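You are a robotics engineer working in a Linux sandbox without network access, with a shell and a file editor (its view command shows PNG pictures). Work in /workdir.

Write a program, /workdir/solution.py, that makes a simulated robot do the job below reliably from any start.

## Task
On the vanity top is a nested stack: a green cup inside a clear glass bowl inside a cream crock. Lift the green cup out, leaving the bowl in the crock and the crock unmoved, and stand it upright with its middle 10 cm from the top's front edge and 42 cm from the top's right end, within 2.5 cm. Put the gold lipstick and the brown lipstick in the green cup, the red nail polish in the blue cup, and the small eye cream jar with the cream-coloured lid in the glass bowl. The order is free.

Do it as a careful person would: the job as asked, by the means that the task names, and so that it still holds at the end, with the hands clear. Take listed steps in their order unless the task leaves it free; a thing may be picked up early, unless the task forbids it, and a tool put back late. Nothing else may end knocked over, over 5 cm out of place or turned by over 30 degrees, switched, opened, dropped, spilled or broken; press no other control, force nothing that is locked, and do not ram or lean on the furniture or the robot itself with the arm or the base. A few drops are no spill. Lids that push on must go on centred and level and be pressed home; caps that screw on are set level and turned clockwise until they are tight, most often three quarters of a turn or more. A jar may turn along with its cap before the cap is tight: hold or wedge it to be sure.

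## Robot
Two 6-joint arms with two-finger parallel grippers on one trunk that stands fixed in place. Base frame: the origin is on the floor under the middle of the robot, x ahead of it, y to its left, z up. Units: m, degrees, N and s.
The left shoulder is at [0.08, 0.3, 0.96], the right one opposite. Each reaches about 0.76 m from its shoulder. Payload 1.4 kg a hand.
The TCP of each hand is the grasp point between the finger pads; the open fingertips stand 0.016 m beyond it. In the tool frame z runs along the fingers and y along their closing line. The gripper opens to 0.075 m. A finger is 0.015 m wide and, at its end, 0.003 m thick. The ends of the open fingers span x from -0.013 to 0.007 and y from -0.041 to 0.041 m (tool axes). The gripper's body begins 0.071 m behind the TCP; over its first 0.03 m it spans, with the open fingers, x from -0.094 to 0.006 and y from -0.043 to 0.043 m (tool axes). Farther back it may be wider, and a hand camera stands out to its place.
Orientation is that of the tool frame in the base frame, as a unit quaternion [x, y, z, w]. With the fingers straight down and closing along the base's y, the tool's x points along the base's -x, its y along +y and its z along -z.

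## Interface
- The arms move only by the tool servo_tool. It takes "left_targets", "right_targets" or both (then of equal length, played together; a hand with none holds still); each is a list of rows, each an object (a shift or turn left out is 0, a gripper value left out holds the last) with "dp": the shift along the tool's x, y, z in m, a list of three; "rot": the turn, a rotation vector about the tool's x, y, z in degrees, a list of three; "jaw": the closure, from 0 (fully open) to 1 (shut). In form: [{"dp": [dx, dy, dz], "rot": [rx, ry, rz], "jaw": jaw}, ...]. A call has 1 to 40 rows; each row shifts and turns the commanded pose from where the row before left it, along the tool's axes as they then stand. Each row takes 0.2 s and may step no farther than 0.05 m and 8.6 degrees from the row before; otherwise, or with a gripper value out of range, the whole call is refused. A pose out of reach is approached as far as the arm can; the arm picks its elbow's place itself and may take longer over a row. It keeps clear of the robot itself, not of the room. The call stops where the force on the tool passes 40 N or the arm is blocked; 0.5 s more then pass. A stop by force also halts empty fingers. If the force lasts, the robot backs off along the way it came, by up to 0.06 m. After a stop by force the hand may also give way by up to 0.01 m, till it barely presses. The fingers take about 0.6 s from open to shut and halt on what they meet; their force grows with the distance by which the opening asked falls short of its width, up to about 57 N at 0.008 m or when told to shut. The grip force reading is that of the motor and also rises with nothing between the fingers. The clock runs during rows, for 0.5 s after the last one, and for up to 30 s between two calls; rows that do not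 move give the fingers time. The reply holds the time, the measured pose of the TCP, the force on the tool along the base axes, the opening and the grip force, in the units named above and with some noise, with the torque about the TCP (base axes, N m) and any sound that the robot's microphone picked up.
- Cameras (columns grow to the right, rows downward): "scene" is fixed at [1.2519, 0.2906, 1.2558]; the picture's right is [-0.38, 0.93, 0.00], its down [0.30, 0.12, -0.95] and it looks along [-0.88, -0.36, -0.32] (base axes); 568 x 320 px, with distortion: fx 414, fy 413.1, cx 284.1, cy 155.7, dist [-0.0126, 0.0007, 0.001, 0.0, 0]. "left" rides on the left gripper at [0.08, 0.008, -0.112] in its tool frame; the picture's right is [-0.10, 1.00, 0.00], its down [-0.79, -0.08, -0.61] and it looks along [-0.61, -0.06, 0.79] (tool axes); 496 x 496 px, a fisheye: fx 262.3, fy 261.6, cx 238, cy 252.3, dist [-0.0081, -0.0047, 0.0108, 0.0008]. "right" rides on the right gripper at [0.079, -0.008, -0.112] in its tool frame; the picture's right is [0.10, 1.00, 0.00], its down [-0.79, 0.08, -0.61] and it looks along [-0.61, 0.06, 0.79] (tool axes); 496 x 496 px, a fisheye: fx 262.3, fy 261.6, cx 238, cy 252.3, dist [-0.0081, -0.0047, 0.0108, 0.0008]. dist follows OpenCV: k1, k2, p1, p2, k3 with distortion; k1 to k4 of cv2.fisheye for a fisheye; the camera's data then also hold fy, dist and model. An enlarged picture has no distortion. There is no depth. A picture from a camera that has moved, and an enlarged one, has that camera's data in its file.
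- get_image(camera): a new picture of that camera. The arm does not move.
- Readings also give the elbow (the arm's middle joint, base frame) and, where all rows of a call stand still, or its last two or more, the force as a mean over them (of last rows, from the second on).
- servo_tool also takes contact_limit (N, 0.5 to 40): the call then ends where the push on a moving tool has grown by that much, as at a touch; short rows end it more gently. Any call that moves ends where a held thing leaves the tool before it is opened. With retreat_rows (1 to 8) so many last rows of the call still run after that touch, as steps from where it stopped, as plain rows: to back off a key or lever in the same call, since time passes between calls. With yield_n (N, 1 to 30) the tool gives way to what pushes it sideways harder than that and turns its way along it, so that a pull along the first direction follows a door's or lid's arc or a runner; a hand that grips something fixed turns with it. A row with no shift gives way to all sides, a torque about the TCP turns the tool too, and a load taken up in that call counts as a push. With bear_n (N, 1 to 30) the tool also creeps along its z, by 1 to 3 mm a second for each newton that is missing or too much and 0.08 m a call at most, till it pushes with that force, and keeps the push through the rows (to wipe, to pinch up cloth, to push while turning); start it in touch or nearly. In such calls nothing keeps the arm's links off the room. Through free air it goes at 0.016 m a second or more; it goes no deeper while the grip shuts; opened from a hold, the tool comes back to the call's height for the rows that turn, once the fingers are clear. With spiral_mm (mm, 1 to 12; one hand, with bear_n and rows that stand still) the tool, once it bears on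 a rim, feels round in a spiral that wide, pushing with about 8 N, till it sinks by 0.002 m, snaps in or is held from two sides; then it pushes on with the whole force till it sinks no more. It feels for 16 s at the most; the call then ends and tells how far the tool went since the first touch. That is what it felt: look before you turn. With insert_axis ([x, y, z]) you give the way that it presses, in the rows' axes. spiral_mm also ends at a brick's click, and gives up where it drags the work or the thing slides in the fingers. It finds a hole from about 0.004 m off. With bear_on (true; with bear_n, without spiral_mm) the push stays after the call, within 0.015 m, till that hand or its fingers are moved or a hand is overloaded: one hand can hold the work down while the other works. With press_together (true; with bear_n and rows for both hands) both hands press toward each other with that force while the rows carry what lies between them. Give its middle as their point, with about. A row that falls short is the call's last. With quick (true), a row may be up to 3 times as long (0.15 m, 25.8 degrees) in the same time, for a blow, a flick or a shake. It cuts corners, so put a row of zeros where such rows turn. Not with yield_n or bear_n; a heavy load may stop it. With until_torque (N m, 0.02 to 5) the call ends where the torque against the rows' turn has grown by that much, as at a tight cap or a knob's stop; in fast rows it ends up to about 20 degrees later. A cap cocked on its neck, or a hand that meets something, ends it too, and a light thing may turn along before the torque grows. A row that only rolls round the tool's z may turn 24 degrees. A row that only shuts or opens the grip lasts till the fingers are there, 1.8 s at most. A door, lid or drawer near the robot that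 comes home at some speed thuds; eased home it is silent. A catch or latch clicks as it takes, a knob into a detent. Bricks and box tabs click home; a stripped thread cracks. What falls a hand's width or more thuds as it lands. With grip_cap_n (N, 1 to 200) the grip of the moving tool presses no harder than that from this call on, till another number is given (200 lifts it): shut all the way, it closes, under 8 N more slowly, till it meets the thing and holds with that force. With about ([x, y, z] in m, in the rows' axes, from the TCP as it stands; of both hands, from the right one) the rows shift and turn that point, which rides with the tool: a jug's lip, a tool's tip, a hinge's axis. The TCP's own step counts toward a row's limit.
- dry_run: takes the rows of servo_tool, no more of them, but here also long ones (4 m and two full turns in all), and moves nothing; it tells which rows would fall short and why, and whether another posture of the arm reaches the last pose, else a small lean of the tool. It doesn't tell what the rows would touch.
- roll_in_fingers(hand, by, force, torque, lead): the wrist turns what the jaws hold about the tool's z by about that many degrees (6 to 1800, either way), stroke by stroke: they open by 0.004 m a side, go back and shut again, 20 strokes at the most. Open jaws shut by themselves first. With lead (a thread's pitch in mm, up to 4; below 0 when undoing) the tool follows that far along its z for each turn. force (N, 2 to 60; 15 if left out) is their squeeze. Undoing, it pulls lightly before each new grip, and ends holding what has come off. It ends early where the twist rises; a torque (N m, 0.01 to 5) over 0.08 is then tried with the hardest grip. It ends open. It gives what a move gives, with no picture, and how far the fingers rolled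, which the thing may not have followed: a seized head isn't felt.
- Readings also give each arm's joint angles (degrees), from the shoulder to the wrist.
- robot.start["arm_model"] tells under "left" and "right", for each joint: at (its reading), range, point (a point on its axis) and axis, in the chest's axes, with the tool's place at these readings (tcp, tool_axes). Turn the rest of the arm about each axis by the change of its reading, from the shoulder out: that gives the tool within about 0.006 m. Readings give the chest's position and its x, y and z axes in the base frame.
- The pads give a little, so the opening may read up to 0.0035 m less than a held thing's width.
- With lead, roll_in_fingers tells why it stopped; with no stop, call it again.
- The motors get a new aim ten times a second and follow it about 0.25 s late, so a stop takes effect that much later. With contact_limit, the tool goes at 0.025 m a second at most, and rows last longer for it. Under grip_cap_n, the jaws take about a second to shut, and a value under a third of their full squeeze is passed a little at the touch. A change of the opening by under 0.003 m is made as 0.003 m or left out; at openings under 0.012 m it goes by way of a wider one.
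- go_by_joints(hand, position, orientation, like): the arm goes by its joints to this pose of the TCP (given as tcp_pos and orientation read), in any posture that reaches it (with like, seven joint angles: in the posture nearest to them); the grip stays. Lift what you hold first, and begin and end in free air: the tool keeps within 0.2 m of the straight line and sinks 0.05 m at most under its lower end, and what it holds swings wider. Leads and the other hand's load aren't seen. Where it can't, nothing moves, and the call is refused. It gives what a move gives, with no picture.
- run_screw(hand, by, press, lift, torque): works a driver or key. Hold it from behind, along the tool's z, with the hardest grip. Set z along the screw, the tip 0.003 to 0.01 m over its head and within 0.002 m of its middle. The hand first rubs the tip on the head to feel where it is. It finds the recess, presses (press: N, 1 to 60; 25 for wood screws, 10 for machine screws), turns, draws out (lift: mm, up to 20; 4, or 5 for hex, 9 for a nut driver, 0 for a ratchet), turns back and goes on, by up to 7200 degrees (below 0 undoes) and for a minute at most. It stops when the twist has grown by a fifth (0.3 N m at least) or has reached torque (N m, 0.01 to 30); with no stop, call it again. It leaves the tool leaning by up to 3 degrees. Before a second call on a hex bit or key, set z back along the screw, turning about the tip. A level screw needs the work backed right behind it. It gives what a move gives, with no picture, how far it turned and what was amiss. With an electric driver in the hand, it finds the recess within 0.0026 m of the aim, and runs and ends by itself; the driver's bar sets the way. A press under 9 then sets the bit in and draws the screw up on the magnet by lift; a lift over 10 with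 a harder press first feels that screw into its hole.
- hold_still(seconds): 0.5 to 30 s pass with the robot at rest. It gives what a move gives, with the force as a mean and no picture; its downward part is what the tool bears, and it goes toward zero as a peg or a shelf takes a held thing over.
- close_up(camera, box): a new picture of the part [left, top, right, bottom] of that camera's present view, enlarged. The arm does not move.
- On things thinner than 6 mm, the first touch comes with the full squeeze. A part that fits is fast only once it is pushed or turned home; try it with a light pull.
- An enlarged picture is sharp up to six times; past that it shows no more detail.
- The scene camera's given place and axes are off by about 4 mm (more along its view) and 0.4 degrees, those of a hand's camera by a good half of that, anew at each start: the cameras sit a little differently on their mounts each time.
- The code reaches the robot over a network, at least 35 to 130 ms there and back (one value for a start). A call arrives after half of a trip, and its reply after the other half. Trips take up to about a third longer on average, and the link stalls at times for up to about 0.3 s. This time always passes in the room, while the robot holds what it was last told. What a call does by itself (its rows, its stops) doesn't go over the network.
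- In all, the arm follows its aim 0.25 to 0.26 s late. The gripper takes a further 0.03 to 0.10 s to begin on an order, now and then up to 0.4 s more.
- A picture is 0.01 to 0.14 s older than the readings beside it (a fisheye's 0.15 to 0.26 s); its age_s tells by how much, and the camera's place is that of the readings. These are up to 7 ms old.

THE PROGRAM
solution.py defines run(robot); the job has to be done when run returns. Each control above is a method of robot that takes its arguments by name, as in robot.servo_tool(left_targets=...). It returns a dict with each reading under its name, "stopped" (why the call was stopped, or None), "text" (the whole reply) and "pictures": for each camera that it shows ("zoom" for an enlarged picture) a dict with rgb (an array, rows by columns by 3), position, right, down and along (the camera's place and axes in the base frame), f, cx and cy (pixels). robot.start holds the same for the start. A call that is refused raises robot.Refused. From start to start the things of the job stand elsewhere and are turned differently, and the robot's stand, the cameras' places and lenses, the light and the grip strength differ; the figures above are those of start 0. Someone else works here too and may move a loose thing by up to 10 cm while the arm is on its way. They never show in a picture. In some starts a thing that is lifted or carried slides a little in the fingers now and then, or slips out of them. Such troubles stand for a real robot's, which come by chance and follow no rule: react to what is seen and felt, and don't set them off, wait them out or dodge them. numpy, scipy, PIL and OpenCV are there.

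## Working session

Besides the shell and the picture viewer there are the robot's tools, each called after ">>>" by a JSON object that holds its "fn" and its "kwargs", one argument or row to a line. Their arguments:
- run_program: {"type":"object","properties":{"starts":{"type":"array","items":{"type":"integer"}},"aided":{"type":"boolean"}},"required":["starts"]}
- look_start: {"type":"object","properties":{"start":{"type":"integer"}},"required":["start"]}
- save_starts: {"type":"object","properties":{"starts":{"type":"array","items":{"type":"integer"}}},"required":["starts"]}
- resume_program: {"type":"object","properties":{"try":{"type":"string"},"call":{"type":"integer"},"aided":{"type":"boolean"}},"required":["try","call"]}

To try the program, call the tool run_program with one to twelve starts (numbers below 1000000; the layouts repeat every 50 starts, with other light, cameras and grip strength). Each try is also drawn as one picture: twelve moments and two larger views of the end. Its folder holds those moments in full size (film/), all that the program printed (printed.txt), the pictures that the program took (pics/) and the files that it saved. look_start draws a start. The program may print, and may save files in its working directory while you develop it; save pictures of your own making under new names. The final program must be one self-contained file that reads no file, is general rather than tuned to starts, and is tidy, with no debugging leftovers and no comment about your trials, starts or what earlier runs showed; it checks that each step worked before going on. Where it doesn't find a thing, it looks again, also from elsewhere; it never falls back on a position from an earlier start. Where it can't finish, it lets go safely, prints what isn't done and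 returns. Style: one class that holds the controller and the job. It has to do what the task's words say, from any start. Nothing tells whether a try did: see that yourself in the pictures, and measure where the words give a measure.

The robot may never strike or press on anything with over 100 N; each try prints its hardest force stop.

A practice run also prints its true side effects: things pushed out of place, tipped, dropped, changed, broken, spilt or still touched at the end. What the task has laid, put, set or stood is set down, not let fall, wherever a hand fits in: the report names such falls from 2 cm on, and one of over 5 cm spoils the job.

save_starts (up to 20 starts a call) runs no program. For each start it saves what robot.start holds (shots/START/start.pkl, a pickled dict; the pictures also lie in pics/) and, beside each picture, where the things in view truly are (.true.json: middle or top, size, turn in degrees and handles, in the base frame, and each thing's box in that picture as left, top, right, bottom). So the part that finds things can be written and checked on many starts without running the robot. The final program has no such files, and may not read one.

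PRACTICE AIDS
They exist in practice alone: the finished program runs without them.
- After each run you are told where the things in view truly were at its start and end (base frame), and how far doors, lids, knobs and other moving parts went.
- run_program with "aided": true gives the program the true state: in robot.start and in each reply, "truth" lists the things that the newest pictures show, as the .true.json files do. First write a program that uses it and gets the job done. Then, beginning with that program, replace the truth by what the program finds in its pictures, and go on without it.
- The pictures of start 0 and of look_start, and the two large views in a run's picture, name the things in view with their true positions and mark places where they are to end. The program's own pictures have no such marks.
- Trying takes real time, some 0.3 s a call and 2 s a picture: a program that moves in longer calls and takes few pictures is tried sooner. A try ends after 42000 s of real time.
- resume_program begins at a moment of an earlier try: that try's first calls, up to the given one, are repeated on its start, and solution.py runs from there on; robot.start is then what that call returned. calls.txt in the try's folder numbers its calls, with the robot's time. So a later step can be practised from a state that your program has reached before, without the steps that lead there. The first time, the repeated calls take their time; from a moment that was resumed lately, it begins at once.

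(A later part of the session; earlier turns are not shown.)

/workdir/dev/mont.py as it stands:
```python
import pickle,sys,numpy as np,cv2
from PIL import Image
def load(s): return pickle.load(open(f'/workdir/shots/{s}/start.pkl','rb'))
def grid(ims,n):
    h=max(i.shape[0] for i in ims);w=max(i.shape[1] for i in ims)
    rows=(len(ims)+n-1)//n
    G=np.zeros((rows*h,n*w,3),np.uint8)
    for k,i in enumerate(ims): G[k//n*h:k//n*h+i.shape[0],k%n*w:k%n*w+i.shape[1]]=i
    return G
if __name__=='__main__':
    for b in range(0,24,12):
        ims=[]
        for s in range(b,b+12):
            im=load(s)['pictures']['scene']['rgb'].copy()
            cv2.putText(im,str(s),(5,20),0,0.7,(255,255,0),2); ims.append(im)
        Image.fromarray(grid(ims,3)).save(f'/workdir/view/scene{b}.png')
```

View /workdir/view/scene0.png

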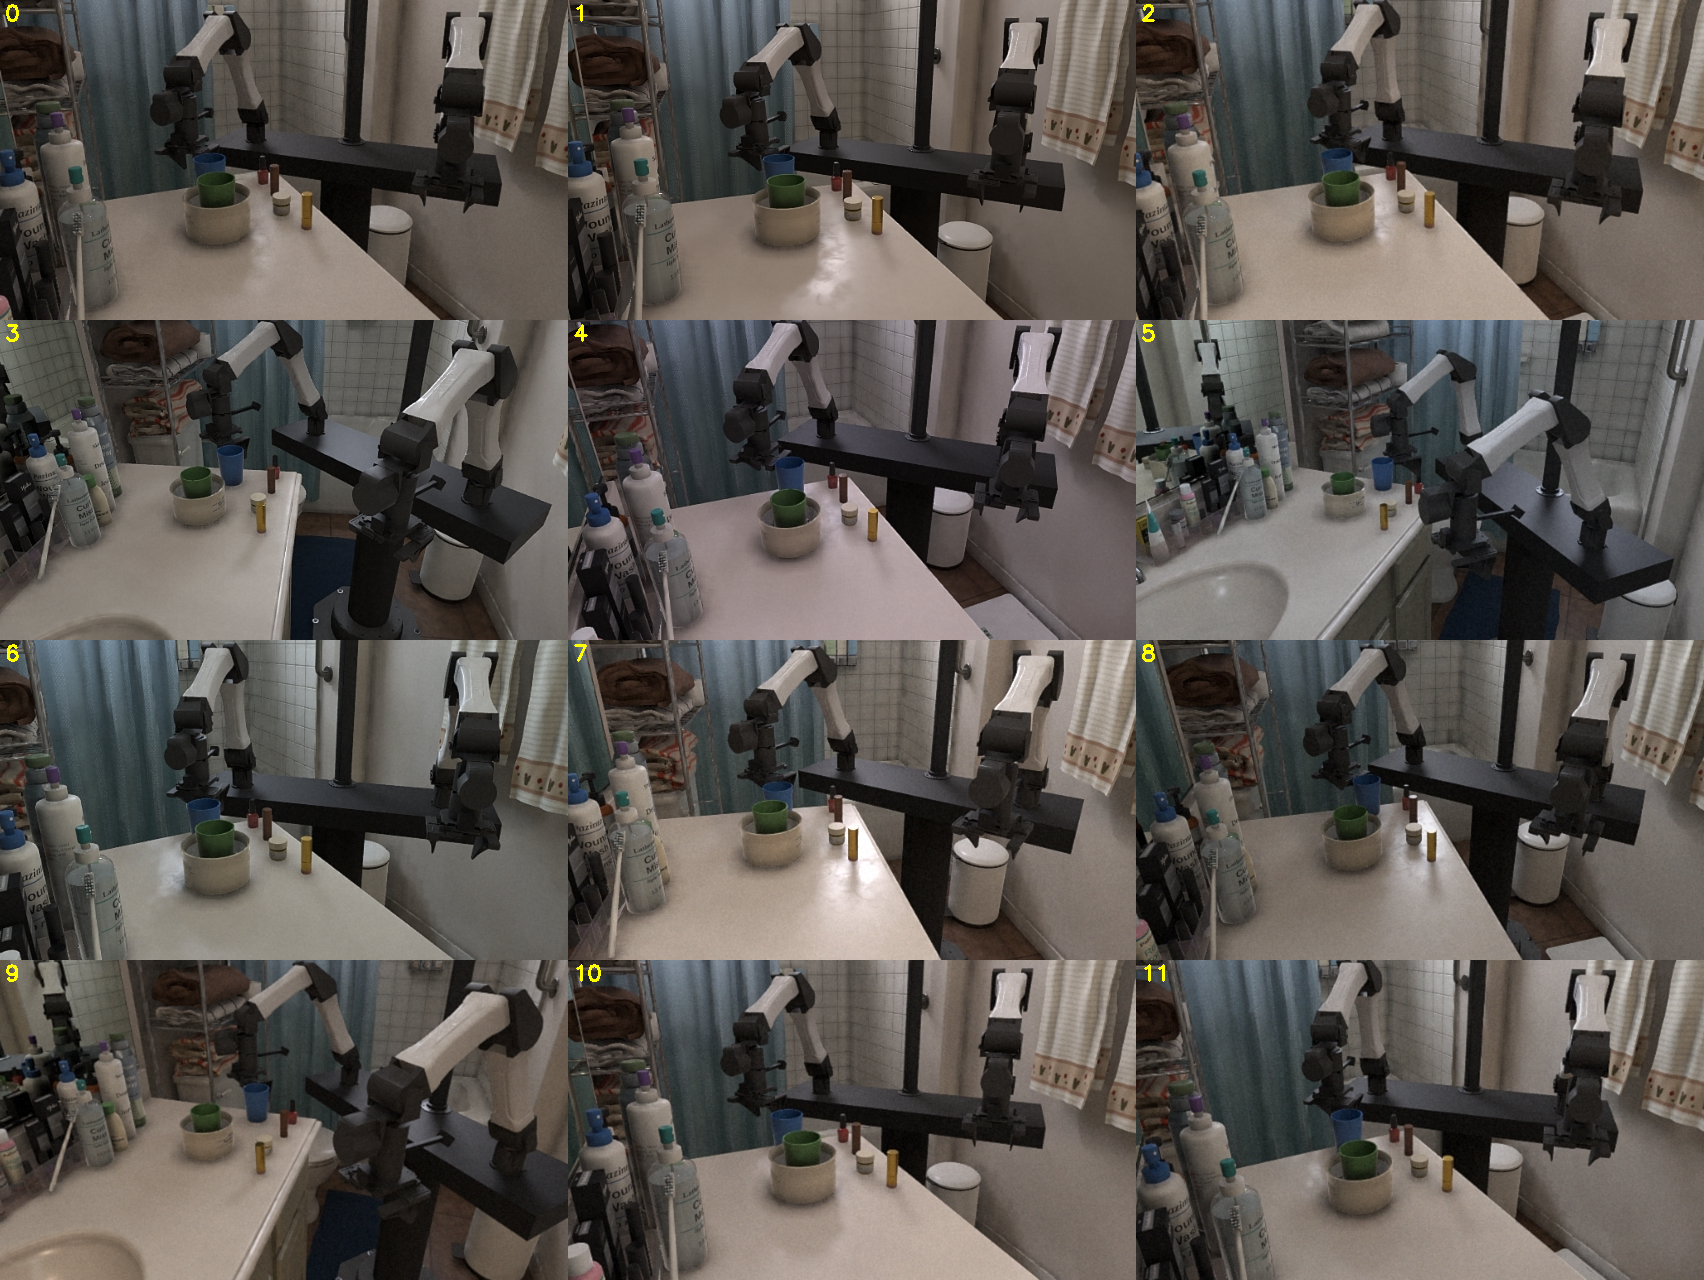

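View /workdir/view/scene12.png

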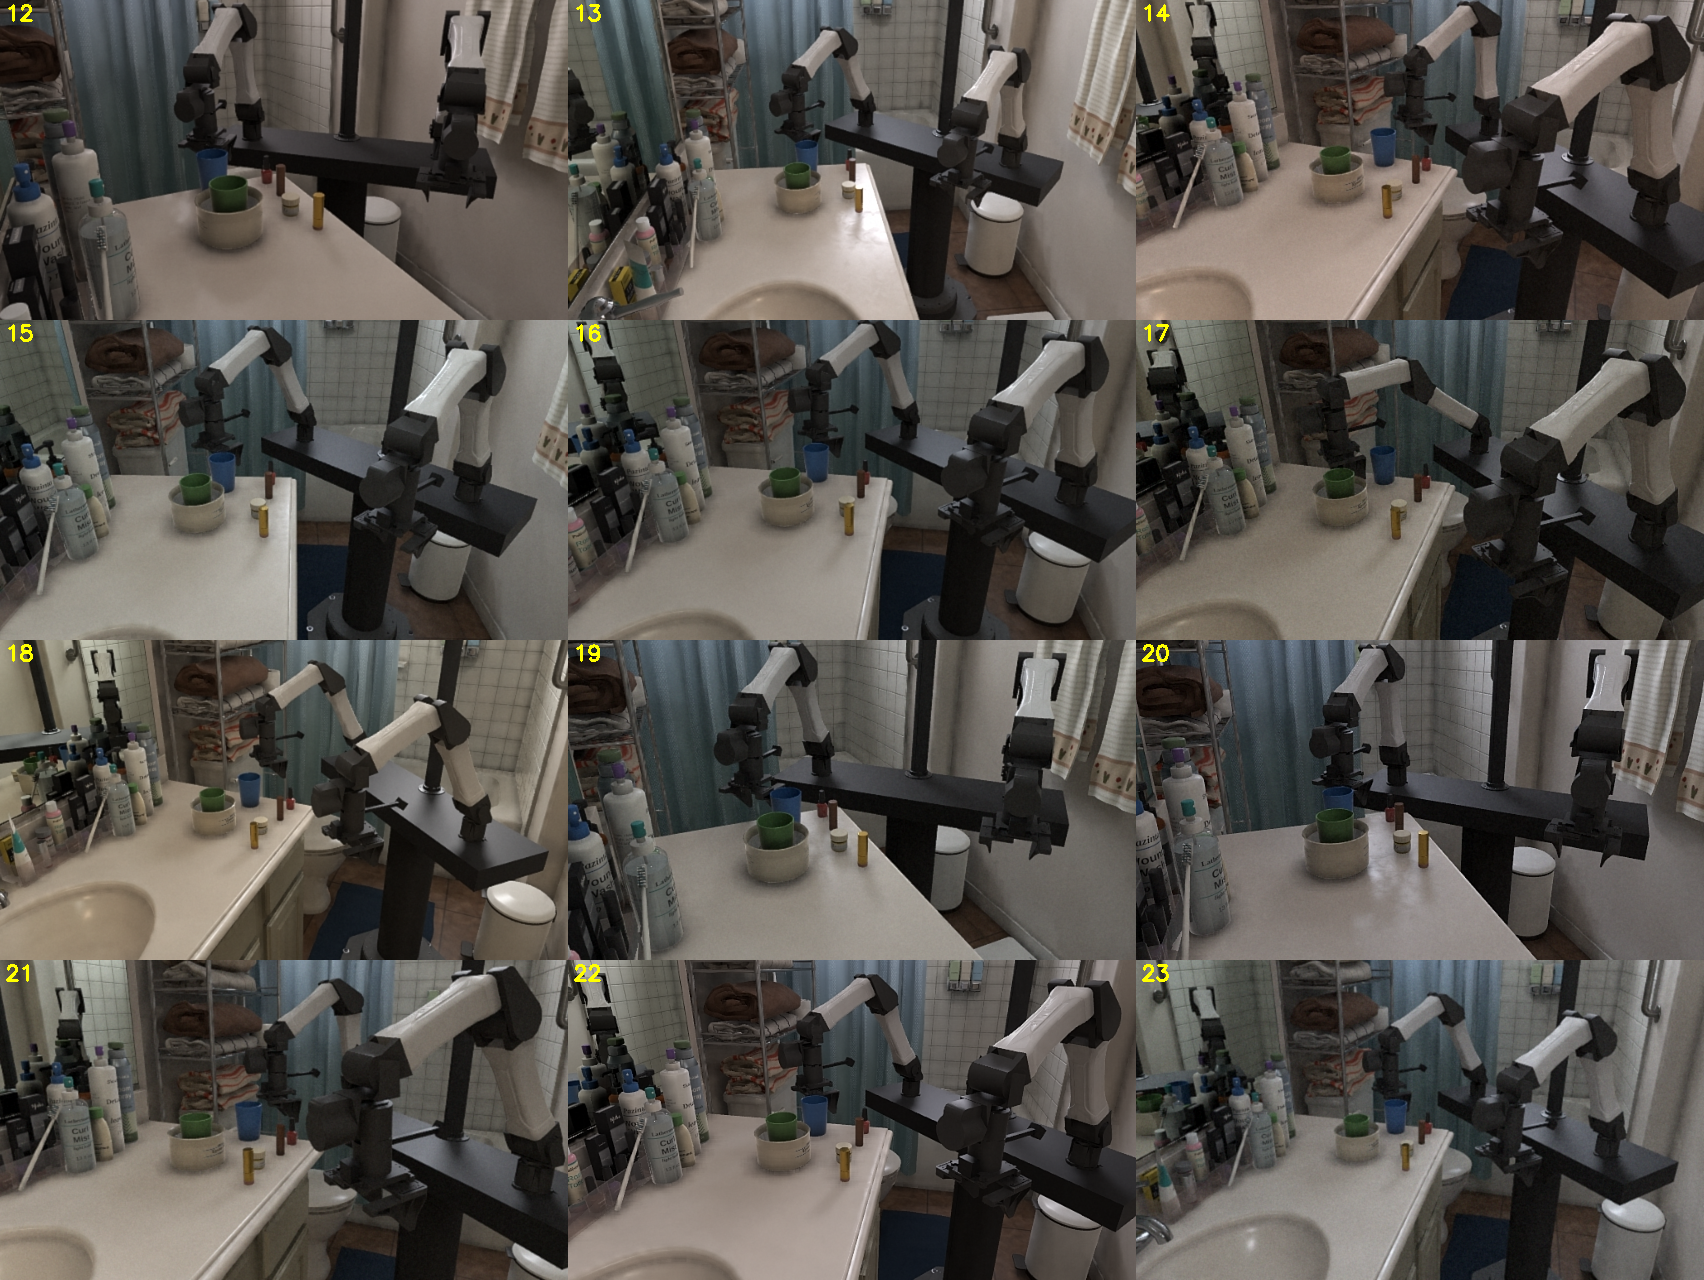

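```bash
cd /workdir; python3 - <<'E'
import json,glob,pickle,numpy as np
np.set_printoptions(precision=3,suppress=True,linewidth=200)
for s in range(50):
    T={}
    for c in ['scene','left','right']:
        for t in json.load(open(f'/workdir/shots/{s}/pics/000_{c}.true.json'))['things']:
            T[(t['name'],tuple(t.get('centre',t.get('top'))))]=t
    top=[t for t in T.values() if 'top' in t and 'vanity' in t['name']][0]
    o=np.array(top['top'][:2]); a=np.radians(top['yaw']); u=np.array([np.cos(a),np.sin(a)]); v=np.array([-u[1],u[0]])
    out=[]
    for (n,c),t in sorted(T.items()):
        if n in('lipstick cap','nail polish cap','eye cream jar lid','glass blending bowl','tumbler','right vanity drawer','right tip-out tray','right vanity top','room spray','detangler'):continue
        p=np.array(c[:2])-o
        out.append(f"{n[:5]}({p@u:.3f},{p@v:.3f})")
    d=pickle.load(open(f'shots/{s}/start.pkl','rb'))
    sc=d['pictures']['scene']
    print(s,top['top'],top['yaw'],' '.join(out),'R',np.array(d['right_tcp_pos']),'L',np.array(d['left_tcp_pos']),'cam',sc['position'],sc['f'],sc['rgb'].shape[:2], d['pictures']['left']['f'], d['chest position'])
E
```

```text
0 [0.643, -0.064, 0.86] -135.0 eye c(0.049,-0.120) lipst(0.140,-0.140) lipst(-0.031,-0.140) nail (0.219,-0.140) rinse(0.183,-0.002) salt (0.030,0.020) R [ 0.397 -0.302  0.884] L [0.398 0.302 0.886] cam [1.252 0.291 1.256] 414.0 (320, 568) 262.3 [-0.0002, 0.0001, 0.9601]
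1 [0.679, -0.028, 0.86] -135.0 eye c(0.050,-0.120) lipst(0.140,-0.140) lipst(-0.030,-0.140) nail (0.221,-0.140) rinse(0.220,-0.001) salt (0.030,0.021) R [ 0.399 -0.298  0.884] L [0.397 0.299 0.885] cam [1.278 0.346 1.221] 410.1 (320, 568) 262.3 [-0.0001, -0.0001, 0.96]
2 [0.608, -0.099, 0.86] -135.0 eye c(0.049,-0.120) lipst(0.140,-0.140) lipst(-0.030,-0.140) nail (0.220,-0.139) rinse(0.194,-0.003) salt (0.030,0.020) R [ 0.306 -0.302  0.884] L [0.397 0.298 0.885] cam [1.208 0.284 1.288] 413.5 (320, 568) 262.3 [0.0001, -0.0001, 0.96]
3 [0.643, -0.064, 0.86] -135.0 eye c(0.049,-0.120) lipst(0.140,-0.140) lipst(-0.031,-0.140) nail (0.219,-0.140) rinse(0.187,-0.023) salt (0.030,0.020) R [ 0.398 -0.3    0.884] L [0.398 0.301 0.886] cam [0.95  0.605 1.372] 367.3 (320, 568) 262.3 [-0.0, -0.0001, 0.96]
4 [0.643, -0.064, 0.86] -135.0 eye c(0.049,-0.120) lipst(0.140,-0.140) lipst(-0.031,-0.140) nail (0.219,-0.140) rinse(0.210,-0.028) salt (0.030,0.020) R [ 0.403 -0.298  0.887] L [0.397 0.3   0.888] cam [1.212 0.278 1.375] 395.1 (320, 568) 262.3 [0.0, -0.0001, 0.9601]
5 [0.608, -0.099, 0.86] -135.0 eye c(0.049,-0.120) lipst(0.140,-0.140) lipst(-0.030,-0.140) nail (0.220,-0.139) rinse(0.214,-0.015) salt (0.030,0.020) R [ 0.308 -0.3    0.885] L [0.398 0.3   0.885] cam [0.849 1.006 1.449] 431.0 (320, 568) 262.3 [-0.0, 0.0, 0.96]
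6 [0.608, -0.099, 0.86] -135.0 eye c(0.049,-0.120) lipst(0.140,-0.140) lipst(-0.030,-0.140) nail (0.220,-0.139) rinse(0.183,-0.009) salt (0.030,0.020) R [ 0.307 -0.298  0.885] L [0.397 0.299 0.885] cam [1.246 0.191 1.284] 427.0 (320, 568) 262.3 [-0.0, -0.0002, 0.96]
7 [0.643, -0.064, 0.86] -135.0 eye c(0.049,-0.120) lipst(0.140,-0.140) lipst(-0.031,-0.140) nail (0.219,-0.140) rinse(0.180,-0.000) salt (0.030,0.020) R [ 0.398 -0.301  0.884] L [0.399 0.299 0.885] cam [1.163 0.435 1.282] 391.0 (320, 568) 262.3 [0.0001, -0.0001, 0.9599]
8 [0.643, -0.064, 0.86] -135.0 eye c(0.049,-0.120) lipst(0.140,-0.140) lipst(-0.031,-0.140) nail (0.219,-0.140) rinse(0.225,-0.037) salt (0.030,0.020) R [ 0.399 -0.3    0.885] L [0.397 0.299 0.887] cam [1.167 0.395 1.339] 385.4 (320, 568) 262.3 [-0.0, -0.0002, 0.9599]
9 [0.643, -0.064, 0.86] -135.0 eye c(0.049,-0.120) lipst(0.140,-0.140) lipst(-0.031,-0.140) nail (0.219,-0.140) rinse(0.216,-0.035) salt (0.030,0.020) R [ 0.398 -0.304  0.886] L [0.398 0.303 0.886] cam [0.83  0.688 1.345] 369.5 (320, 568) 262.3 [-0.0001, -0.0, 0.96]
10 [0.714, 0.007, 0.86] -135.0 eye c(0.049,-0.120) lipst(0.140,-0.140) lipst(-0.030,-0.140) nail (0.219,-0.140) rinse(0.206,0.004) salt (0.030,0.020) R [ 0.398 -0.302  0.884] L [0.397 0.301 0.886] cam [1.313 0.307 1.25 ] 397.8 (320, 568) 262.3 [0.0001, -0.0001, 0.9602]
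11 [0.643, -0.064, 0.86] -135.0 eye c(0.049,-0.120) lipst(0.140,-0.140) lipst(-0.031,-0.140) nail (0.219,-0.140) rinse(0.220,-0.022) salt (0.030,0.020) R [ 0.308 -0.301  0.884] L [0.397 0.298 0.885] cam [1.243 0.196 1.319] 401.7 (320, 568) 262.3 [-0.0001, 0.0001, 0.9599]
12 [0.643, -0.064, 0.86] -135.0 eye c(0.049,-0.120) lipst(0.140,-0.140) lipst(-0.031,-0.140) nail (0.219,-0.140) rinse(0.228,-0.007) salt (0.030,0.020) R [ 0.309 -0.3    0.885] L [0.397 0.3   0.886] cam [1.25  0.226 1.273] 405.9 (320, 568) 262.3 [-0.0001, 0.0, 0.96]
13 [0.679, -0.028, 0.86] -135.0 eye c(0.050,-0.120) lipst(0.140,-0.140) lipst(-0.030,-0.140) nail (0.221,-0.140) rinse(0.214,-0.006) salt (0.030,0.021) R [ 0.397 -0.301  0.885] L [0.396 0.3   0.885] cam [1.384 0.705 1.48 ] 431.0 (320, 568) 262.3 [-0.0, 0.0001, 0.9601]
14 [0.643, -0.064, 0.86] -135.0 eye c(0.049,-0.120) lipst(0.140,-0.140) lipst(-0.031,-0.140) nail (0.219,-0.140) rinse(0.218,-0.012) salt (0.030,0.020) R [ 0.305 -0.298  0.885] L [0.394 0.3   0.892] cam [0.779 0.705 1.301] 366.3 (320, 568) 262.3 [-0.0, 0.0001, 0.96]
15 [0.643, -0.064, 0.86] -135.0 eye c(0.049,-0.120) lipst(0.140,-0.140) lipst(-0.031,-0.140) nail (0.219,-0.140) rinse(0.186,-0.012) salt (0.030,0.020) R [ 0.398 -0.301  0.885] L [0.397 0.301 0.886] cam [1.    0.578 1.352] 367.7 (320, 568) 262.3 [0.0001, -0.0001, 0.96]
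16 [0.679, -0.028, 0.86] -135.0 eye c(0.050,-0.120) lipst(0.140,-0.140) lipst(-0.030,-0.140) nail (0.221,-0.140) rinse(0.228,0.001) salt (0.030,0.021) R [ 0.397 -0.3    0.885] L [0.397 0.3   0.887] cam [0.984 0.647 1.328] 367.0 (320, 568) 262.3 [0.0001, 0.0001, 0.96]
17 [0.608, -0.099, 0.86] -135.0 detan(0.012,0.262) eye c(0.049,-0.120) lipst(0.140,-0.140) lipst(-0.030,-0.140) nail (0.220,-0.139) rinse(0.226,-0.014) salt (0.030,0.020) R [ 0.499 -0.299  0.89 ] L [0.397 0.301 0.885] cam [0.819 0.656 1.348] 376.8 (320, 568) 262.3 [0.0001, -0.0, 0.96]
18 [0.714, 0.007, 0.86] -135.0 eye c(0.049,-0.120) lipst(0.140,-0.140) lipst(-0.030,-0.140) nail (0.219,-0.140) rinse(0.199,-0.009) salt (0.030,0.020) R [ 0.399 -0.3    0.885] L [0.4   0.299 0.887] cam [0.924 1.063 1.475] 431.0 (320, 568) 262.3 [0.0001, -0.0001, 0.96]
19 [0.608, -0.099, 0.86] -135.0 eye c(0.049,-0.120) lipst(0.140,-0.140) lipst(-0.030,-0.140) nail (0.220,-0.139) rinse(0.180,-0.039) salt (0.030,0.020) R [ 0.398 -0.302  0.886] L [0.398 0.3   0.887] cam [1.203 0.266 1.324] 409.5 (320, 568) 262.3 [0.0, 0.0002, 0.96]
20 [0.608, -0.099, 0.86] -135.0 eye c(0.049,-0.120) lipst(0.140,-0.140) lipst(-0.030,-0.140) nail (0.220,-0.139) rinse(0.209,-0.011) salt (0.030,0.020) R [ 0.306 -0.303  0.884] L [0.396 0.301 0.887] cam [1.195 0.33  1.259] 414.6 (320, 568) 262.3 [0.0001, -0.0001, 0.96]
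21 [0.643, -0.064, 0.86] -135.0 eye c(0.049,-0.120) lipst(0.140,-0.140) lipst(-0.031,-0.140) nail (0.219,-0.140) rinse(0.220,-0.015) salt (0.030,0.020) R [ 0.307 -0.3    0.884] L [0.398 0.297 0.885] cam [0.782 0.725 1.201] 379.0 (320, 568) 262.3 [-0.0, -0.0, 0.9601]
22 [0.643, -0.064, 0.86] -135.0 eye c(0.049,-0.120) lipst(0.140,-0.140) lipst(-0.031,-0.140) nail (0.219,-0.140) rinse(0.192,-0.008) salt (0.030,0.020) R [ 0.399 -0.301  0.885] L [0.397 0.303 0.886] cam [0.938 0.65  1.291] 376.6 (320, 568) 262.3 [-0.0001, -0.0, 0.9601]
23 [0.679, -0.028, 0.86] -135.0 eye c(0.050,-0.120) lipst(0.140,-0.140) lipst(-0.030,-0.140) nail (0.221,-0.140) rinse(0.209,-0.037) salt (0.030,0.021) R [ 0.397 -0.301  0.884] L [0.397 0.298 0.887] cam [1.088 0.982 1.416] 431.0 (320, 568) 262.3 [0.0, -0.0001, 0.9602]
24 [0.643, -0.064, 0.86] -135.0 detan(0.011,0.262) eye c(0.049,-0.120) lipst(0.140,-0.140) lipst(-0.031,-0.140) nail (0.219,-0.140) rinse(0.182,-0.008) salt (0.030,0.020) R [ 0.397 -0.297  0.884] L [0.398 0.303 0.885] cam [0.967 0.644 1.248] 384.8 (320, 568) 262.3 [-0.0001, 0.0, 0.9601]
25 [0.608, -0.099, 0.86] -135.0 detan(0.012,0.262) eye c(0.049,-0.120) lipst(0.140,-0.140) lipst(-0.030,-0.140) nail (0.220,-0.139) rinse(0.227,-0.016) salt (0.030,0.020) R [ 0.498 -0.298  0.884] L [0.398 0.3   0.885] cam [0.881 0.626 1.336] 375.8 (320, 568) 262.3 [0.0001, -0.0001, 0.9599]
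26 [0.643, -0.064, 0.86] -135.0 eye c(0.049,-0.120) lipst(0.140,-0.140) lipst(-0.031,-0.140) nail (0.219,-0.140) rinse(0.185,-0.039) salt (0.030,0.020) R [ 0.396 -0.303  0.884] L [0.394 0.301 0.891] cam [1.218 0.371 1.236] 408.6 (320, 568) 262.3 [-0.0001, 0.0002, 0.9599]
27 [0.608, -0.028, 0.86] -135.0 eye c(0.050,-0.120) lipst(0.140,-0.140) lipst(-0.030,-0.140) nail (0.220,-0.139) rinse(0.224,-0.015) salt (0.030,0.021) R [ 0.394 -0.297  0.884] L [0.398 0.3   0.885] cam [0.947 0.638 1.314] 369.4 (320, 568) 262.3 [0.0001, 0.0, 0.9602]
28 [0.643, -0.064, 0.86] -135.0 eye c(0.049,-0.120) lipst(0.140,-0.140) lipst(-0.031,-0.140) nail (0.219,-0.140) rinse(0.180,-0.035) salt (0.030,0.020) R [ 0.398 -0.3    0.885] L [0.397 0.301 0.886] cam [0.926 1.001 1.469] 431.0 (320, 568) 262.3 [-0.0001, 0.0, 0.96]
29 [0.608, -0.028, 0.86] -135.0 eye c(0.050,-0.120) lipst(0.140,-0.140) lipst(-0.030,-0.140) nail (0.220,-0.139) rinse(0.215,-0.027) salt (0.030,0.021) R [ 0.399 -0.298  0.884] L [0.397 0.301 0.885] cam [1.178 0.395 1.29 ] 399.3 (320, 568) 262.3 [0.0, 0.0, 0.96]
30 [0.608, -0.099, 0.86] -135.0 detan(0.012,0.262) eye c(0.049,-0.120) lipst(0.140,-0.140) lipst(-0.030,-0.140) nail (0.220,-0.139) rinse(0.225,-0.025) salt (0.030,0.020) R [ 0.501 -0.299  0.892] L [0.398 0.299 0.892] cam [0.871 0.636 1.317] 378.1 (320, 568) 262.3 [-0.0001, -0.0001, 0.96]
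31 [0.643, -0.064, 0.86] -135.0 eye c(0.049,-0.120) lipst(0.140,-0.140) lipst(-0.031,-0.140) nail (0.219,-0.140) rinse(0.190,-0.004) salt (0.030,0.020) R [ 0.4   -0.301  0.886] L [0.397 0.302 0.886] cam [0.874 0.688 1.287] 377.6 (320, 568) 262.3 [0.0002, -0.0001, 0.96]
32 [0.608, -0.028, 0.86] -135.0 eye c(0.050,-0.120) lipst(0.140,-0.140) lipst(-0.030,-0.140) nail (0.220,-0.139) rinse(0.220,-0.015) salt (0.030,0.021) R [ 0.399 -0.3    0.884] L [0.399 0.299 0.885] cam [0.822 0.681 1.385] 363.4 (320, 568) 262.3 [0.0001, -0.0001, 0.9599]
33 [0.643, -0.064, 0.86] -135.0 eye c(0.049,-0.120) lipst(0.140,-0.140) lipst(-0.031,-0.140) nail (0.219,-0.140) rinse(0.216,-0.035) salt (0.030,0.020) R [ 0.398 -0.301  0.886] L [0.399 0.301 0.886] cam [1.267 0.246 1.261] 418.2 (320, 568) 262.3 [-0.0001, 0.0, 0.9603]
34 [0.679, -0.028, 0.86] -135.0 eye c(0.050,-0.120) lipst(0.140,-0.140) lipst(-0.030,-0.140) nail (0.221,-0.140) rinse(0.219,-0.008) salt (0.030,0.021) R [ 0.397 -0.3    0.884] L [0.398 0.3   0.886] cam [1.238 0.343 1.337] 387.5 (320, 568) 262.3 [0.0, -0.0, 0.9598]
35 [0.608, -0.028, 0.86] -135.0 eye c(0.050,-0.120) lipst(0.140,-0.140) lipst(-0.030,-0.140) nail (0.220,-0.139) rinse(0.224,-0.019) salt (0.030,0.021) R [ 0.398 -0.298  0.884] L [0.399 0.3   0.885] cam [1.231 0.249 1.33 ] 414.5 (320, 568) 262.3 [0.0001, -0.0, 0.96]
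36 [0.608, -0.028, 0.86] -135.0 eye c(0.050,-0.120) lipst(0.140,-0.140) lipst(-0.030,-0.140) nail (0.220,-0.139) rinse(0.199,-0.031) salt (0.030,0.021) R [ 0.395 -0.3    0.884] L [0.398 0.302 0.885] cam [1.198 0.31  1.35 ] 400.9 (320, 568) 262.3 [0.0001, -0.0001, 0.96]
37 [0.643, -0.064, 0.86] -135.0 eye c(0.049,-0.120) lipst(0.140,-0.140) lipst(-0.031,-0.140) nail (0.219,-0.140) rinse(0.188,-0.010) salt (0.030,0.020) R [ 0.394 -0.3    0.886] L [0.397 0.301 0.887] cam [1.239 0.278 1.313] 404.7 (320, 568) 262.3 [-0.0001, 0.0001, 0.96]
38 [0.643, -0.064, 0.86] -135.0 eye c(0.049,-0.120) lipst(0.140,-0.140) lipst(-0.031,-0.140) nail (0.219,-0.140) rinse(0.185,-0.004) salt (0.030,0.020) R [ 0.394 -0.301  0.885] L [0.396 0.302 0.886] cam [0.708 0.745 1.312] 379.0 (320, 568) 262.3 [0.0001, -0.0, 0.96]
39 [0.643, -0.064, 0.86] -135.0 eye c(0.049,-0.120) lipst(0.140,-0.140) lipst(-0.031,-0.140) nail (0.219,-0.140) rinse(0.221,-0.005) salt (0.030,0.020) R [ 0.305 -0.301  0.884] L [0.399 0.3   0.885] cam [1.066 0.463 1.383] 362.8 (320, 568) 262.3 [0.0, -0.0001, 0.96]
40 [0.643, -0.064, 0.86] -135.0 eye c(0.049,-0.120) lipst(0.140,-0.140) lipst(-0.031,-0.140) nail (0.219,-0.140) rinse(0.217,-0.012) salt (0.030,0.020) R [ 0.303 -0.3    0.885] L [0.398 0.303 0.884] cam [1.006 0.917 1.527] 431.0 (320, 568) 262.3 [-0.0, 0.0002, 0.9599]
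41 [0.643, -0.064, 0.86] -135.0 eye c(0.049,-0.120) lipst(0.140,-0.140) lipst(-0.031,-0.140) nail (0.219,-0.140) rinse(0.214,-0.002) salt (0.030,0.020) R [ 0.308 -0.301  0.885] L [0.397 0.299 0.886] cam [1.194 0.307 1.337] 384.4 (320, 568) 262.3 [0.0003, 0.0001, 0.96]
42 [0.608, -0.028, 0.86] -135.0 eye c(0.050,-0.120) lipst(0.140,-0.140) lipst(-0.030,-0.140) nail (0.220,-0.139) rinse(0.199,-0.033) salt (0.030,0.021) R [ 0.396 -0.298  0.884] L [0.393 0.299 0.887] cam [0.842 0.703 1.306] 368.7 (320, 568) 262.3 [0.0, 0.0, 0.9601]
43 [0.643, -0.064, 0.86] -135.0 eye c(0.049,-0.120) lipst(0.140,-0.140) lipst(-0.031,-0.140) nail (0.219,-0.140) rinse(0.194,-0.034) salt (0.030,0.020) R [ 0.397 -0.3    0.884] L [0.397 0.301 0.885] cam [1.264 0.258 1.255] 417.8 (320, 568) 262.3 [0.0002, 0.0001, 0.96]
44 [0.643, -0.064, 0.86] -135.0 eye c(0.049,-0.120) lipst(0.140,-0.140) lipst(-0.031,-0.140) nail (0.219,-0.140) rinse(0.213,-0.008) salt (0.030,0.020) R [ 0.307 -0.3    0.885] L [0.397 0.303 0.886] cam [0.995 0.958 1.448] 431.0 (320, 568) 262.3 [0.0001, -0.0, 0.9601]
45 [0.643, -0.064, 0.86] -135.0 eye c(0.049,-0.120) lipst(0.140,-0.140) lipst(-0.031,-0.140) nail (0.219,-0.140) rinse(0.192,-0.008) salt (0.030,0.020) R [ 0.398 -0.301  0.886] L [0.398 0.296 0.887] cam [0.987 0.606 1.308] 372.2 (320, 568) 262.3 [-0.0001, -0.0002, 0.96]
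46 [0.643, -0.064, 0.86] -135.0 eye c(0.049,-0.120) lipst(0.140,-0.140) lipst(-0.031,-0.140) nail (0.219,-0.140) rinse(0.216,-0.032) salt (0.030,0.020) R [ 0.398 -0.302  0.886] L [0.398 0.303 0.887] cam [1.271 0.286 1.182] 424.4 (320, 568) 262.3 [-0.0001, 0.0001, 0.96]
47 [0.608, -0.099, 0.86] -135.0 eye c(0.049,-0.120) lipst(0.140,-0.140) lipst(-0.030,-0.140) nail (0.220,-0.139) rinse(0.215,-0.001) salt (0.030,0.020) R [ 0.307 -0.301  0.884] L [0.399 0.303 0.886] cam [0.743 0.709 1.292] 387.5 (320, 568) 262.3 [-0.0001, 0.0001, 0.96]
48 [0.608, -0.028, 0.86] -135.0 eye c(0.050,-0.120) lipst(0.140,-0.140) lipst(-0.030,-0.140) nail (0.220,-0.139) rinse(0.210,-0.008) salt (0.030,0.021) R [ 0.398 -0.298  0.885] L [0.394 0.3   0.889] cam [1.14  0.453 1.289] 391.6 (320, 568) 262.3 [0.0002, -0.0001, 0.9599]
49 [0.608, -0.099, 0.86] -135.0 eye c(0.049,-0.120) lipst(0.140,-0.140) lipst(-0.030,-0.140) nail (0.220,-0.139) rinse(0.199,-0.007) salt (0.030,0.020) R [ 0.307 -0.301  0.885] L [0.399 0.302 0.885] cam [0.99  0.568 1.298] 385.4 (320, 568) 262.3 [-0.0, -0.0001, 0.96]
```

```bash
cd /workdir; python3 - <<'E'
import sys; sys.path.insert(0,'dev')
from mont import *
ims=[]
for s in [0,3,17]:
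    d=load(s)
    for c in ['right','left']:
        ims.append(np.clip(d['pictures'][c]['rgb'].astype(float)*1.6,0,255).astype(np.uint8))
Image.fromarray(grid(ims,3)).save('view/hand.png')
E
```

```text
(no output)
```

View /workdir/view/hand.png

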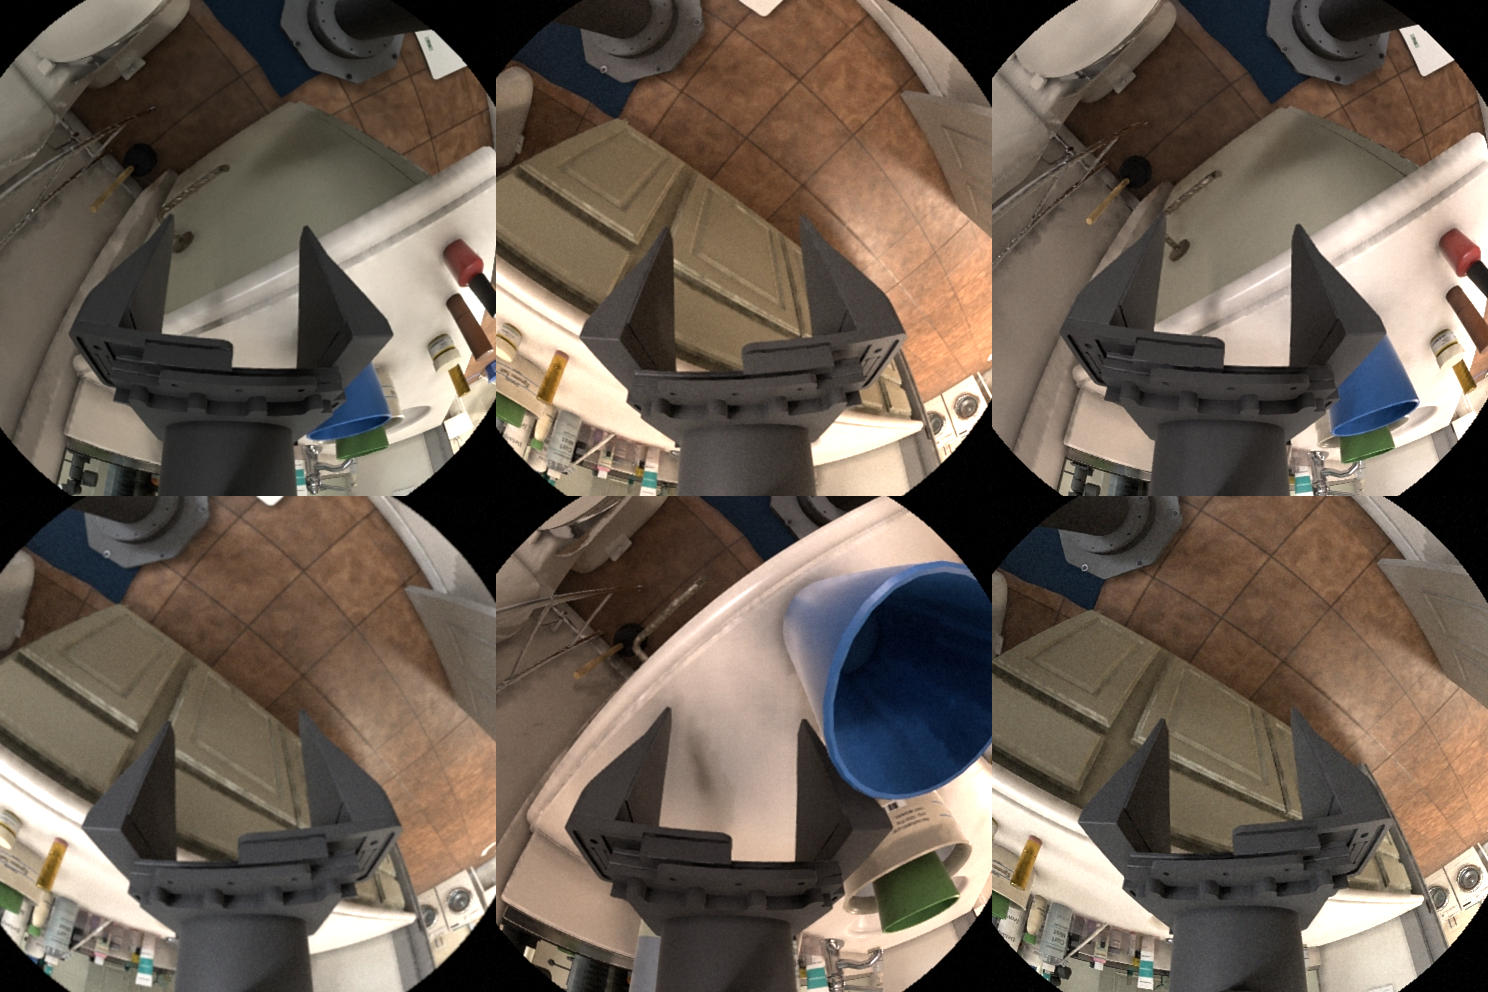

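```bash
cd /workdir; cat > dev/base.py <<'E'
import numpy as np, cv2, pickle, time
from scipy.spatial.transform import Rotation as Rot
np.set_printoptions(precision=4,suppress=True,linewidth=200)
def toolR(yaw,pitch,roll=0.0):
    R0=np.diag([-1.,1.,-1.])
    return Rot.from_euler('z',yaw,degrees=True).as_matrix()@Rot.from_euler('y',-pitch,degrees=True).as_matrix()@R0@Rot.from_euler('z',roll,degrees=True).as_matrix()
class X:
    def __init__(s,robot):
        s.r=robot; s.last=robot.start; s.log=[]
        s.cmd={h:s.pose(h) for h in('left','right')}
    def pose(s,h):
        return np.array(s.last[h+'_tcp_pos'],float),Rot.from_quat(s.last[h+'_orientation']).as_matrix()
    def keep(s,tag,res):
        if 'left_tcp_pos' in res or 'right_tcp_pos' in res: s.last={**s.last,**res}
        s.log.append((tag,res,{h:(c[0].copy(),c[1].copy()) for h,c in s.cmd.items()})); return res
    def move(s,h,p,R,jaw=None,step=0.03,astep=7,hold=2,tag='move',**kw):
        p=np.array(p,float); p0,R0=s.cmd[h]
        rv=Rot.from_matrix(R0.T@R).as_rotvec(degrees=True)
        n=int(max(1,np.ceil(np.linalg.norm(p-p0)/step),np.ceil(np.linalg.norm(rv)/astep)))
        rows=[];Rk=R0
        for k in range(n):
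            row={'dp':list(map(float,Rk.T@(p-p0)/n)),'rot':list(map(float,rv/n))}
            if jaw is not None: row['jaw']=jaw
            rows.append(row); Rk=Rk@Rot.from_rotvec(rv/n,degrees=True).as_matrix()
        rows+=[{'dp':[0,0,0]}]*hold
        s.cmd[h]=(p,R)
        res=s.keep(tag,s.r.servo_tool(**{h+'_targets':rows},**kw))
        pm,Rm=s.pose(h)
        print(tag,h,'t',res['time'],'err',(pm-p)*1000,'rot',Rot.from_matrix(Rm@R.T).as_rotvec(degrees=True).round(2),'F',res[h+'_wrist_force'],'w',res[h+'_width'],res['stopped'],'q',res[h+'_joint angles'],list(res.get('pictures',{})))
        return res
    def pic(s,c,tag='pic'): return s.keep(tag,s.r.get_image(camera=c))
    def zoom(s,c,box,tag='zoom'): return s.keep(tag,s.r.close_up(camera=c,box=[int(b) for b in box]))
    def zoom_at(s,P,half,tag='zoom'):
        c=s.r.start['pictures']['scene']; d=np.array(P)-c['position']; z=d@c['along']
        u=c['cx']+c['f']*(d@c['right'])/z; v=c['cy']+c['f']*(d@c['down'])/z; r=half*c['f']/z
        return s.zoom('scene',[max(0,u-r),max(0,v-r),min(568,u+r),min(320,v+r)],tag)
    def save(s): pickle.dump((s.r.start,s.log),open('log.pkl','wb'))
E
cat > dev/e1.py <<'E'
def run(robot):
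    x=X(robot)
    print(robot.start.keys())
    r=x.zoom_at([0.636,-0.099,0.915],0.085); print(r['text']); print({k:(v.shape if k=='rgb' else v) for k,v in r['pictures']['zoom'].items()})
    x.zoom_at([0.5,-0.04,0.9],0.11)
    p,R=x.cmd['left']
    r=x.move('left',p,R); print(r['text'])
    r=x.move('left',p,R)
    r=x.move('left',p+[0,0,0.1],R)
    r=x.move('left',p+[0,0,0.1],R)
    p,R=x.cmd['right']
    x.move('right',p+[0,0,0.12],R)
    x.move('right',[0.42,-0.2,1.06],toolR(20,10))
    r=x.pic('right'); print(r['text'])
    x.move('right',[0.5,-0.12,1.06],toolR(20,30))
    x.pic('right')
    x.move('left',[0.5,0.15,1.06],toolR(-20,25))
    x.pic('left')
    x.zoom_at([0.48,0.15,1.12],0.14)
    x.move('left',[0.5,0.15,1.06],toolR(-20,25,90))
    x.zoom_at([0.48,0.15,1.12],0.14)
    x.move('left',[0.5,0.15,1.06],toolR(-20,25,-60))
    x.zoom_at([0.48,0.15,1.12],0.14)
    r=robot.dry_run(left_targets=[{'dp':[0,0,0.3]}]); print(r)
    x.save()
E
cat dev/base.py dev/e1.py > solution.py
```

```text
(no output)
```

>>> {"fn": "run_program", "kwargs": {
  "starts": [0],
  "aided": true
}}

```text
start 0: the program ran to its end; ended at 22 s after 19 calls; force stops 0; side effects: none; picture: runs/004_start0/film.png
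truly, at the start (base frame, m): tumbler middle [0.636, -0.099, 0.92], turned -135.0 degrees; right vanity top top [0.643, -0.064, 0.86], turned -135.0 degrees; eye cream jar middle [0.523, -0.014, 0.878], turned -135.0 degrees; glass blending bowl middle [0.636, -0.099, 0.892], turned -135.0 degrees; lipstick middle [0.566, 0.057, 0.893], turned -135.0 degrees; nail polish bottle middle [0.389, -0.12, 0.878], turned -135.0 degrees; rinse cup middle [0.512, -0.192, 0.908], turned 76.0 degrees; lipstick middle [0.445, -0.064, 0.893], turned -135.0 degrees; nail polish cap middle [0.389, -0.12, 0.913], turned -135.0 degrees; lipstick cap middle [0.445, -0.064, 0.91], turned -135.0 degrees; lipstick cap middle [0.566, 0.057, 0.91], turned -135.0 degrees; salt crock middle [0.636, -0.099, 0.898], turned -135.0 degrees; eye cream jar lid middle [0.523, -0.014, 0.893], turned -135.0 degrees; right vanity drawer middle [0.568, -0.105, 0.705], slid to 0.0 (shut 0.0, open 0.328); right tip-out tray middle [0.734, 0.277, 0.717], turned to -0.0 degrees (shut 0.0, open 40.0); room spray middle [0.783, -0.32, 0.981], turned -175.0 degrees
truly, at the end (base frame, m): tumbler middle [0.636, -0.099, 0.92], turned -135.0 degrees; right vanity top top [0.643, -0.064, 0.86], turned -135.0 degrees; eye cream jar middle [0.523, -0.014, 0.878], turned -135.0 degrees; glass blending bowl middle [0.636, -0.099, 0.892], turned -135.0 degrees; lipstick middle [0.566, 0.057, 0.893], turned -135.0 degrees; nail polish bottle middle [0.389, -0.12, 0.878], turned -135.0 degrees; rinse cup middle [0.512, -0.192, 0.908], turned 76.0 degrees; lipstick middle [0.445, -0.064, 0.893], turned -135.0 degrees; nail polish cap middle [0.389, -0.12, 0.913], turned -135.0 degrees; lipstick cap middle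 [0.566, 0.057, 0.91], turned -135.0 degrees; lipstick cap middle [0.445, -0.064, 0.91], turned -135.0 degrees; salt crock middle [0.636, -0.099, 0.898], turned -135.0 degrees; eye cream jar lid middle [0.523, -0.014, 0.893], turned -135.0 degrees; room spray middle [0.783, -0.32, 0.981], turned -175.0 degrees; room spray button middle [0.783, -0.32, 1.114], slid to -0.0 (shut 0.0, open 0.003); detangler spray middle [0.82, -0.257, 0.974], turned -110.0 degrees
truly, parts that move: right vanity drawer slides from 0 (shut) to 328 (open) mm: 0 at the start, 0 to 0 on the way, 0 at the end; right tip-out tray turns from 0 (shut) to 40 (open) degrees: -0 at the start, -0 to -0 on the way, -0 at the end; room spray button slides from 0 (shut) to 3 (open) mm: -0 at the start, -0 to -0 on the way, -0 at the end
 -1.2, 3.1] w 0.075 None q [13.6, 31.4, 0.0, 49.4, 75.1, 87.5, 53.9] []
{'stopped': None, 'text': 'every row is in reach', 'every row is in reach': '', 'truth': [{'name': 'tumbler', 'centre': [0.636, -0.099, 0.92], 'size': [0.072, 0.068, 0.095], 'yaw': -135.0, 'tilt': 0, 'foot_top_z': [0.872, 0.967]}, {'name': 'right vanity top', 'top': [0.643, -0.064, 0.86], 'size': [0.46, 0.36], 'yaw': -135.0}, {'name': 'eye cream jar', 'centre': [0.523, -0.014, 0.878], 'size': [0.036, 0.036, 0.037], 'yaw': -135.0, 'tilt': 0, 'foot_top_z': [0.86, 0.897]}, {'name': 'glass blending bowl', 'centre': [0.636, -0.099, 0.892], 'size': [0.116, 0.116, 0.051], 'yaw': -135.0, 'tilt': 0, 'foot_top_z': [0.867, 0.918]}, {'name': 'lipstick', 'centre': [0.566, 0.057, 0.893], 'size': [0.021, 0.021, 0.066], 'yaw': -135.0, 'tilt': 0, 'foot_top_z': [0.86, 0.926]}, {'name': 'nail polish bottle', 'centre': [0.389, -0.12, 0.878], 'size': [0.027, 0.027, 0.036], 'yaw': -135.0, 'tilt': 0, 'foot_top_z': [0.86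, 0.896]}, {'name': 'rinse cup', 'centre': [0.512, -0.192, 0.908], 'size': [0.072, 0.068, 0.095], 'yaw': 76.0, 'tilt': 0, 'foot_top_z': [0.86, 0.955]}, {'name': 'lipstick', 'centre': [0.445, -0.064, 0.893], 'size': [0.021, 0.021, 0.066], 'yaw': -135.0, 'tilt': 0, 'foot_top_z': [0.86, 0.926]}, {'name': 'nail polish cap', 'centre': [0.389, -0.12, 0.913], 'size': [0.017, 0.017, 0.034], 'yaw': -135.0, 'tilt': 0, 'foot_top_z': [0.896, 0.93]}, {'name': 'lipstick cap', 'centre': [0.566, 0.057, 0.91], 'size': [0.021, 0.021, 0.047], 'yaw': -135.0, 'tilt': 0, 'foot_top_z': [0.886, 0.933]}, {'name': 'lipstick cap', 'centre': [0.445, -0.064, 0.91], 'size': [0.021, 0.021, 0.047], 'yaw': -135.0, 'tilt': 0, 'foot_top_z': [0.886, 0.933]}, {'name': 'salt crock', 'centre': [0.636, -0.099, 0.898], 'size': [0.128, 0.125, 0.075], 'yaw': -135.0, 'tilt': 0, 'foot_top_z': [0.86, 0.935]}, {'name': 'eye cream jar lid', 'centre': [0.523, -0.014, 0.893], 'size': [0.038, 0.038, 0.014], 'yaw': -135.0, 'tilt': 0, 'foot_top_z': [0.886, 0.9]}, {'name': 'room spray', 'centre': [0.783, -0.32, 0.981], 'size': [0.058, 0.058, 0.243], 'yaw': -175.0, 'tilt': 0, 'foot_top_z': [0.86, 1.103]}, {'name': 'room spray button', 'centre': [0.783, -0.32, 1.114], 'handles': [[0.783, -0.32, 1.122]], 'moves': 'slides', 'axis': [0.0, 0.0, -1.0], 'now': -0.0, 'shut_open': [0.0, 0.003]}, {'name': 'detangler spray', 'centre': [0.82, -0.257, 0.974], 'size': [0.06, 0.06, 0.228], 'yaw': -110.0, 'tilt': 0, 'foot_top_z': [0.86, 1.088]}], 'pictures': {}}
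```

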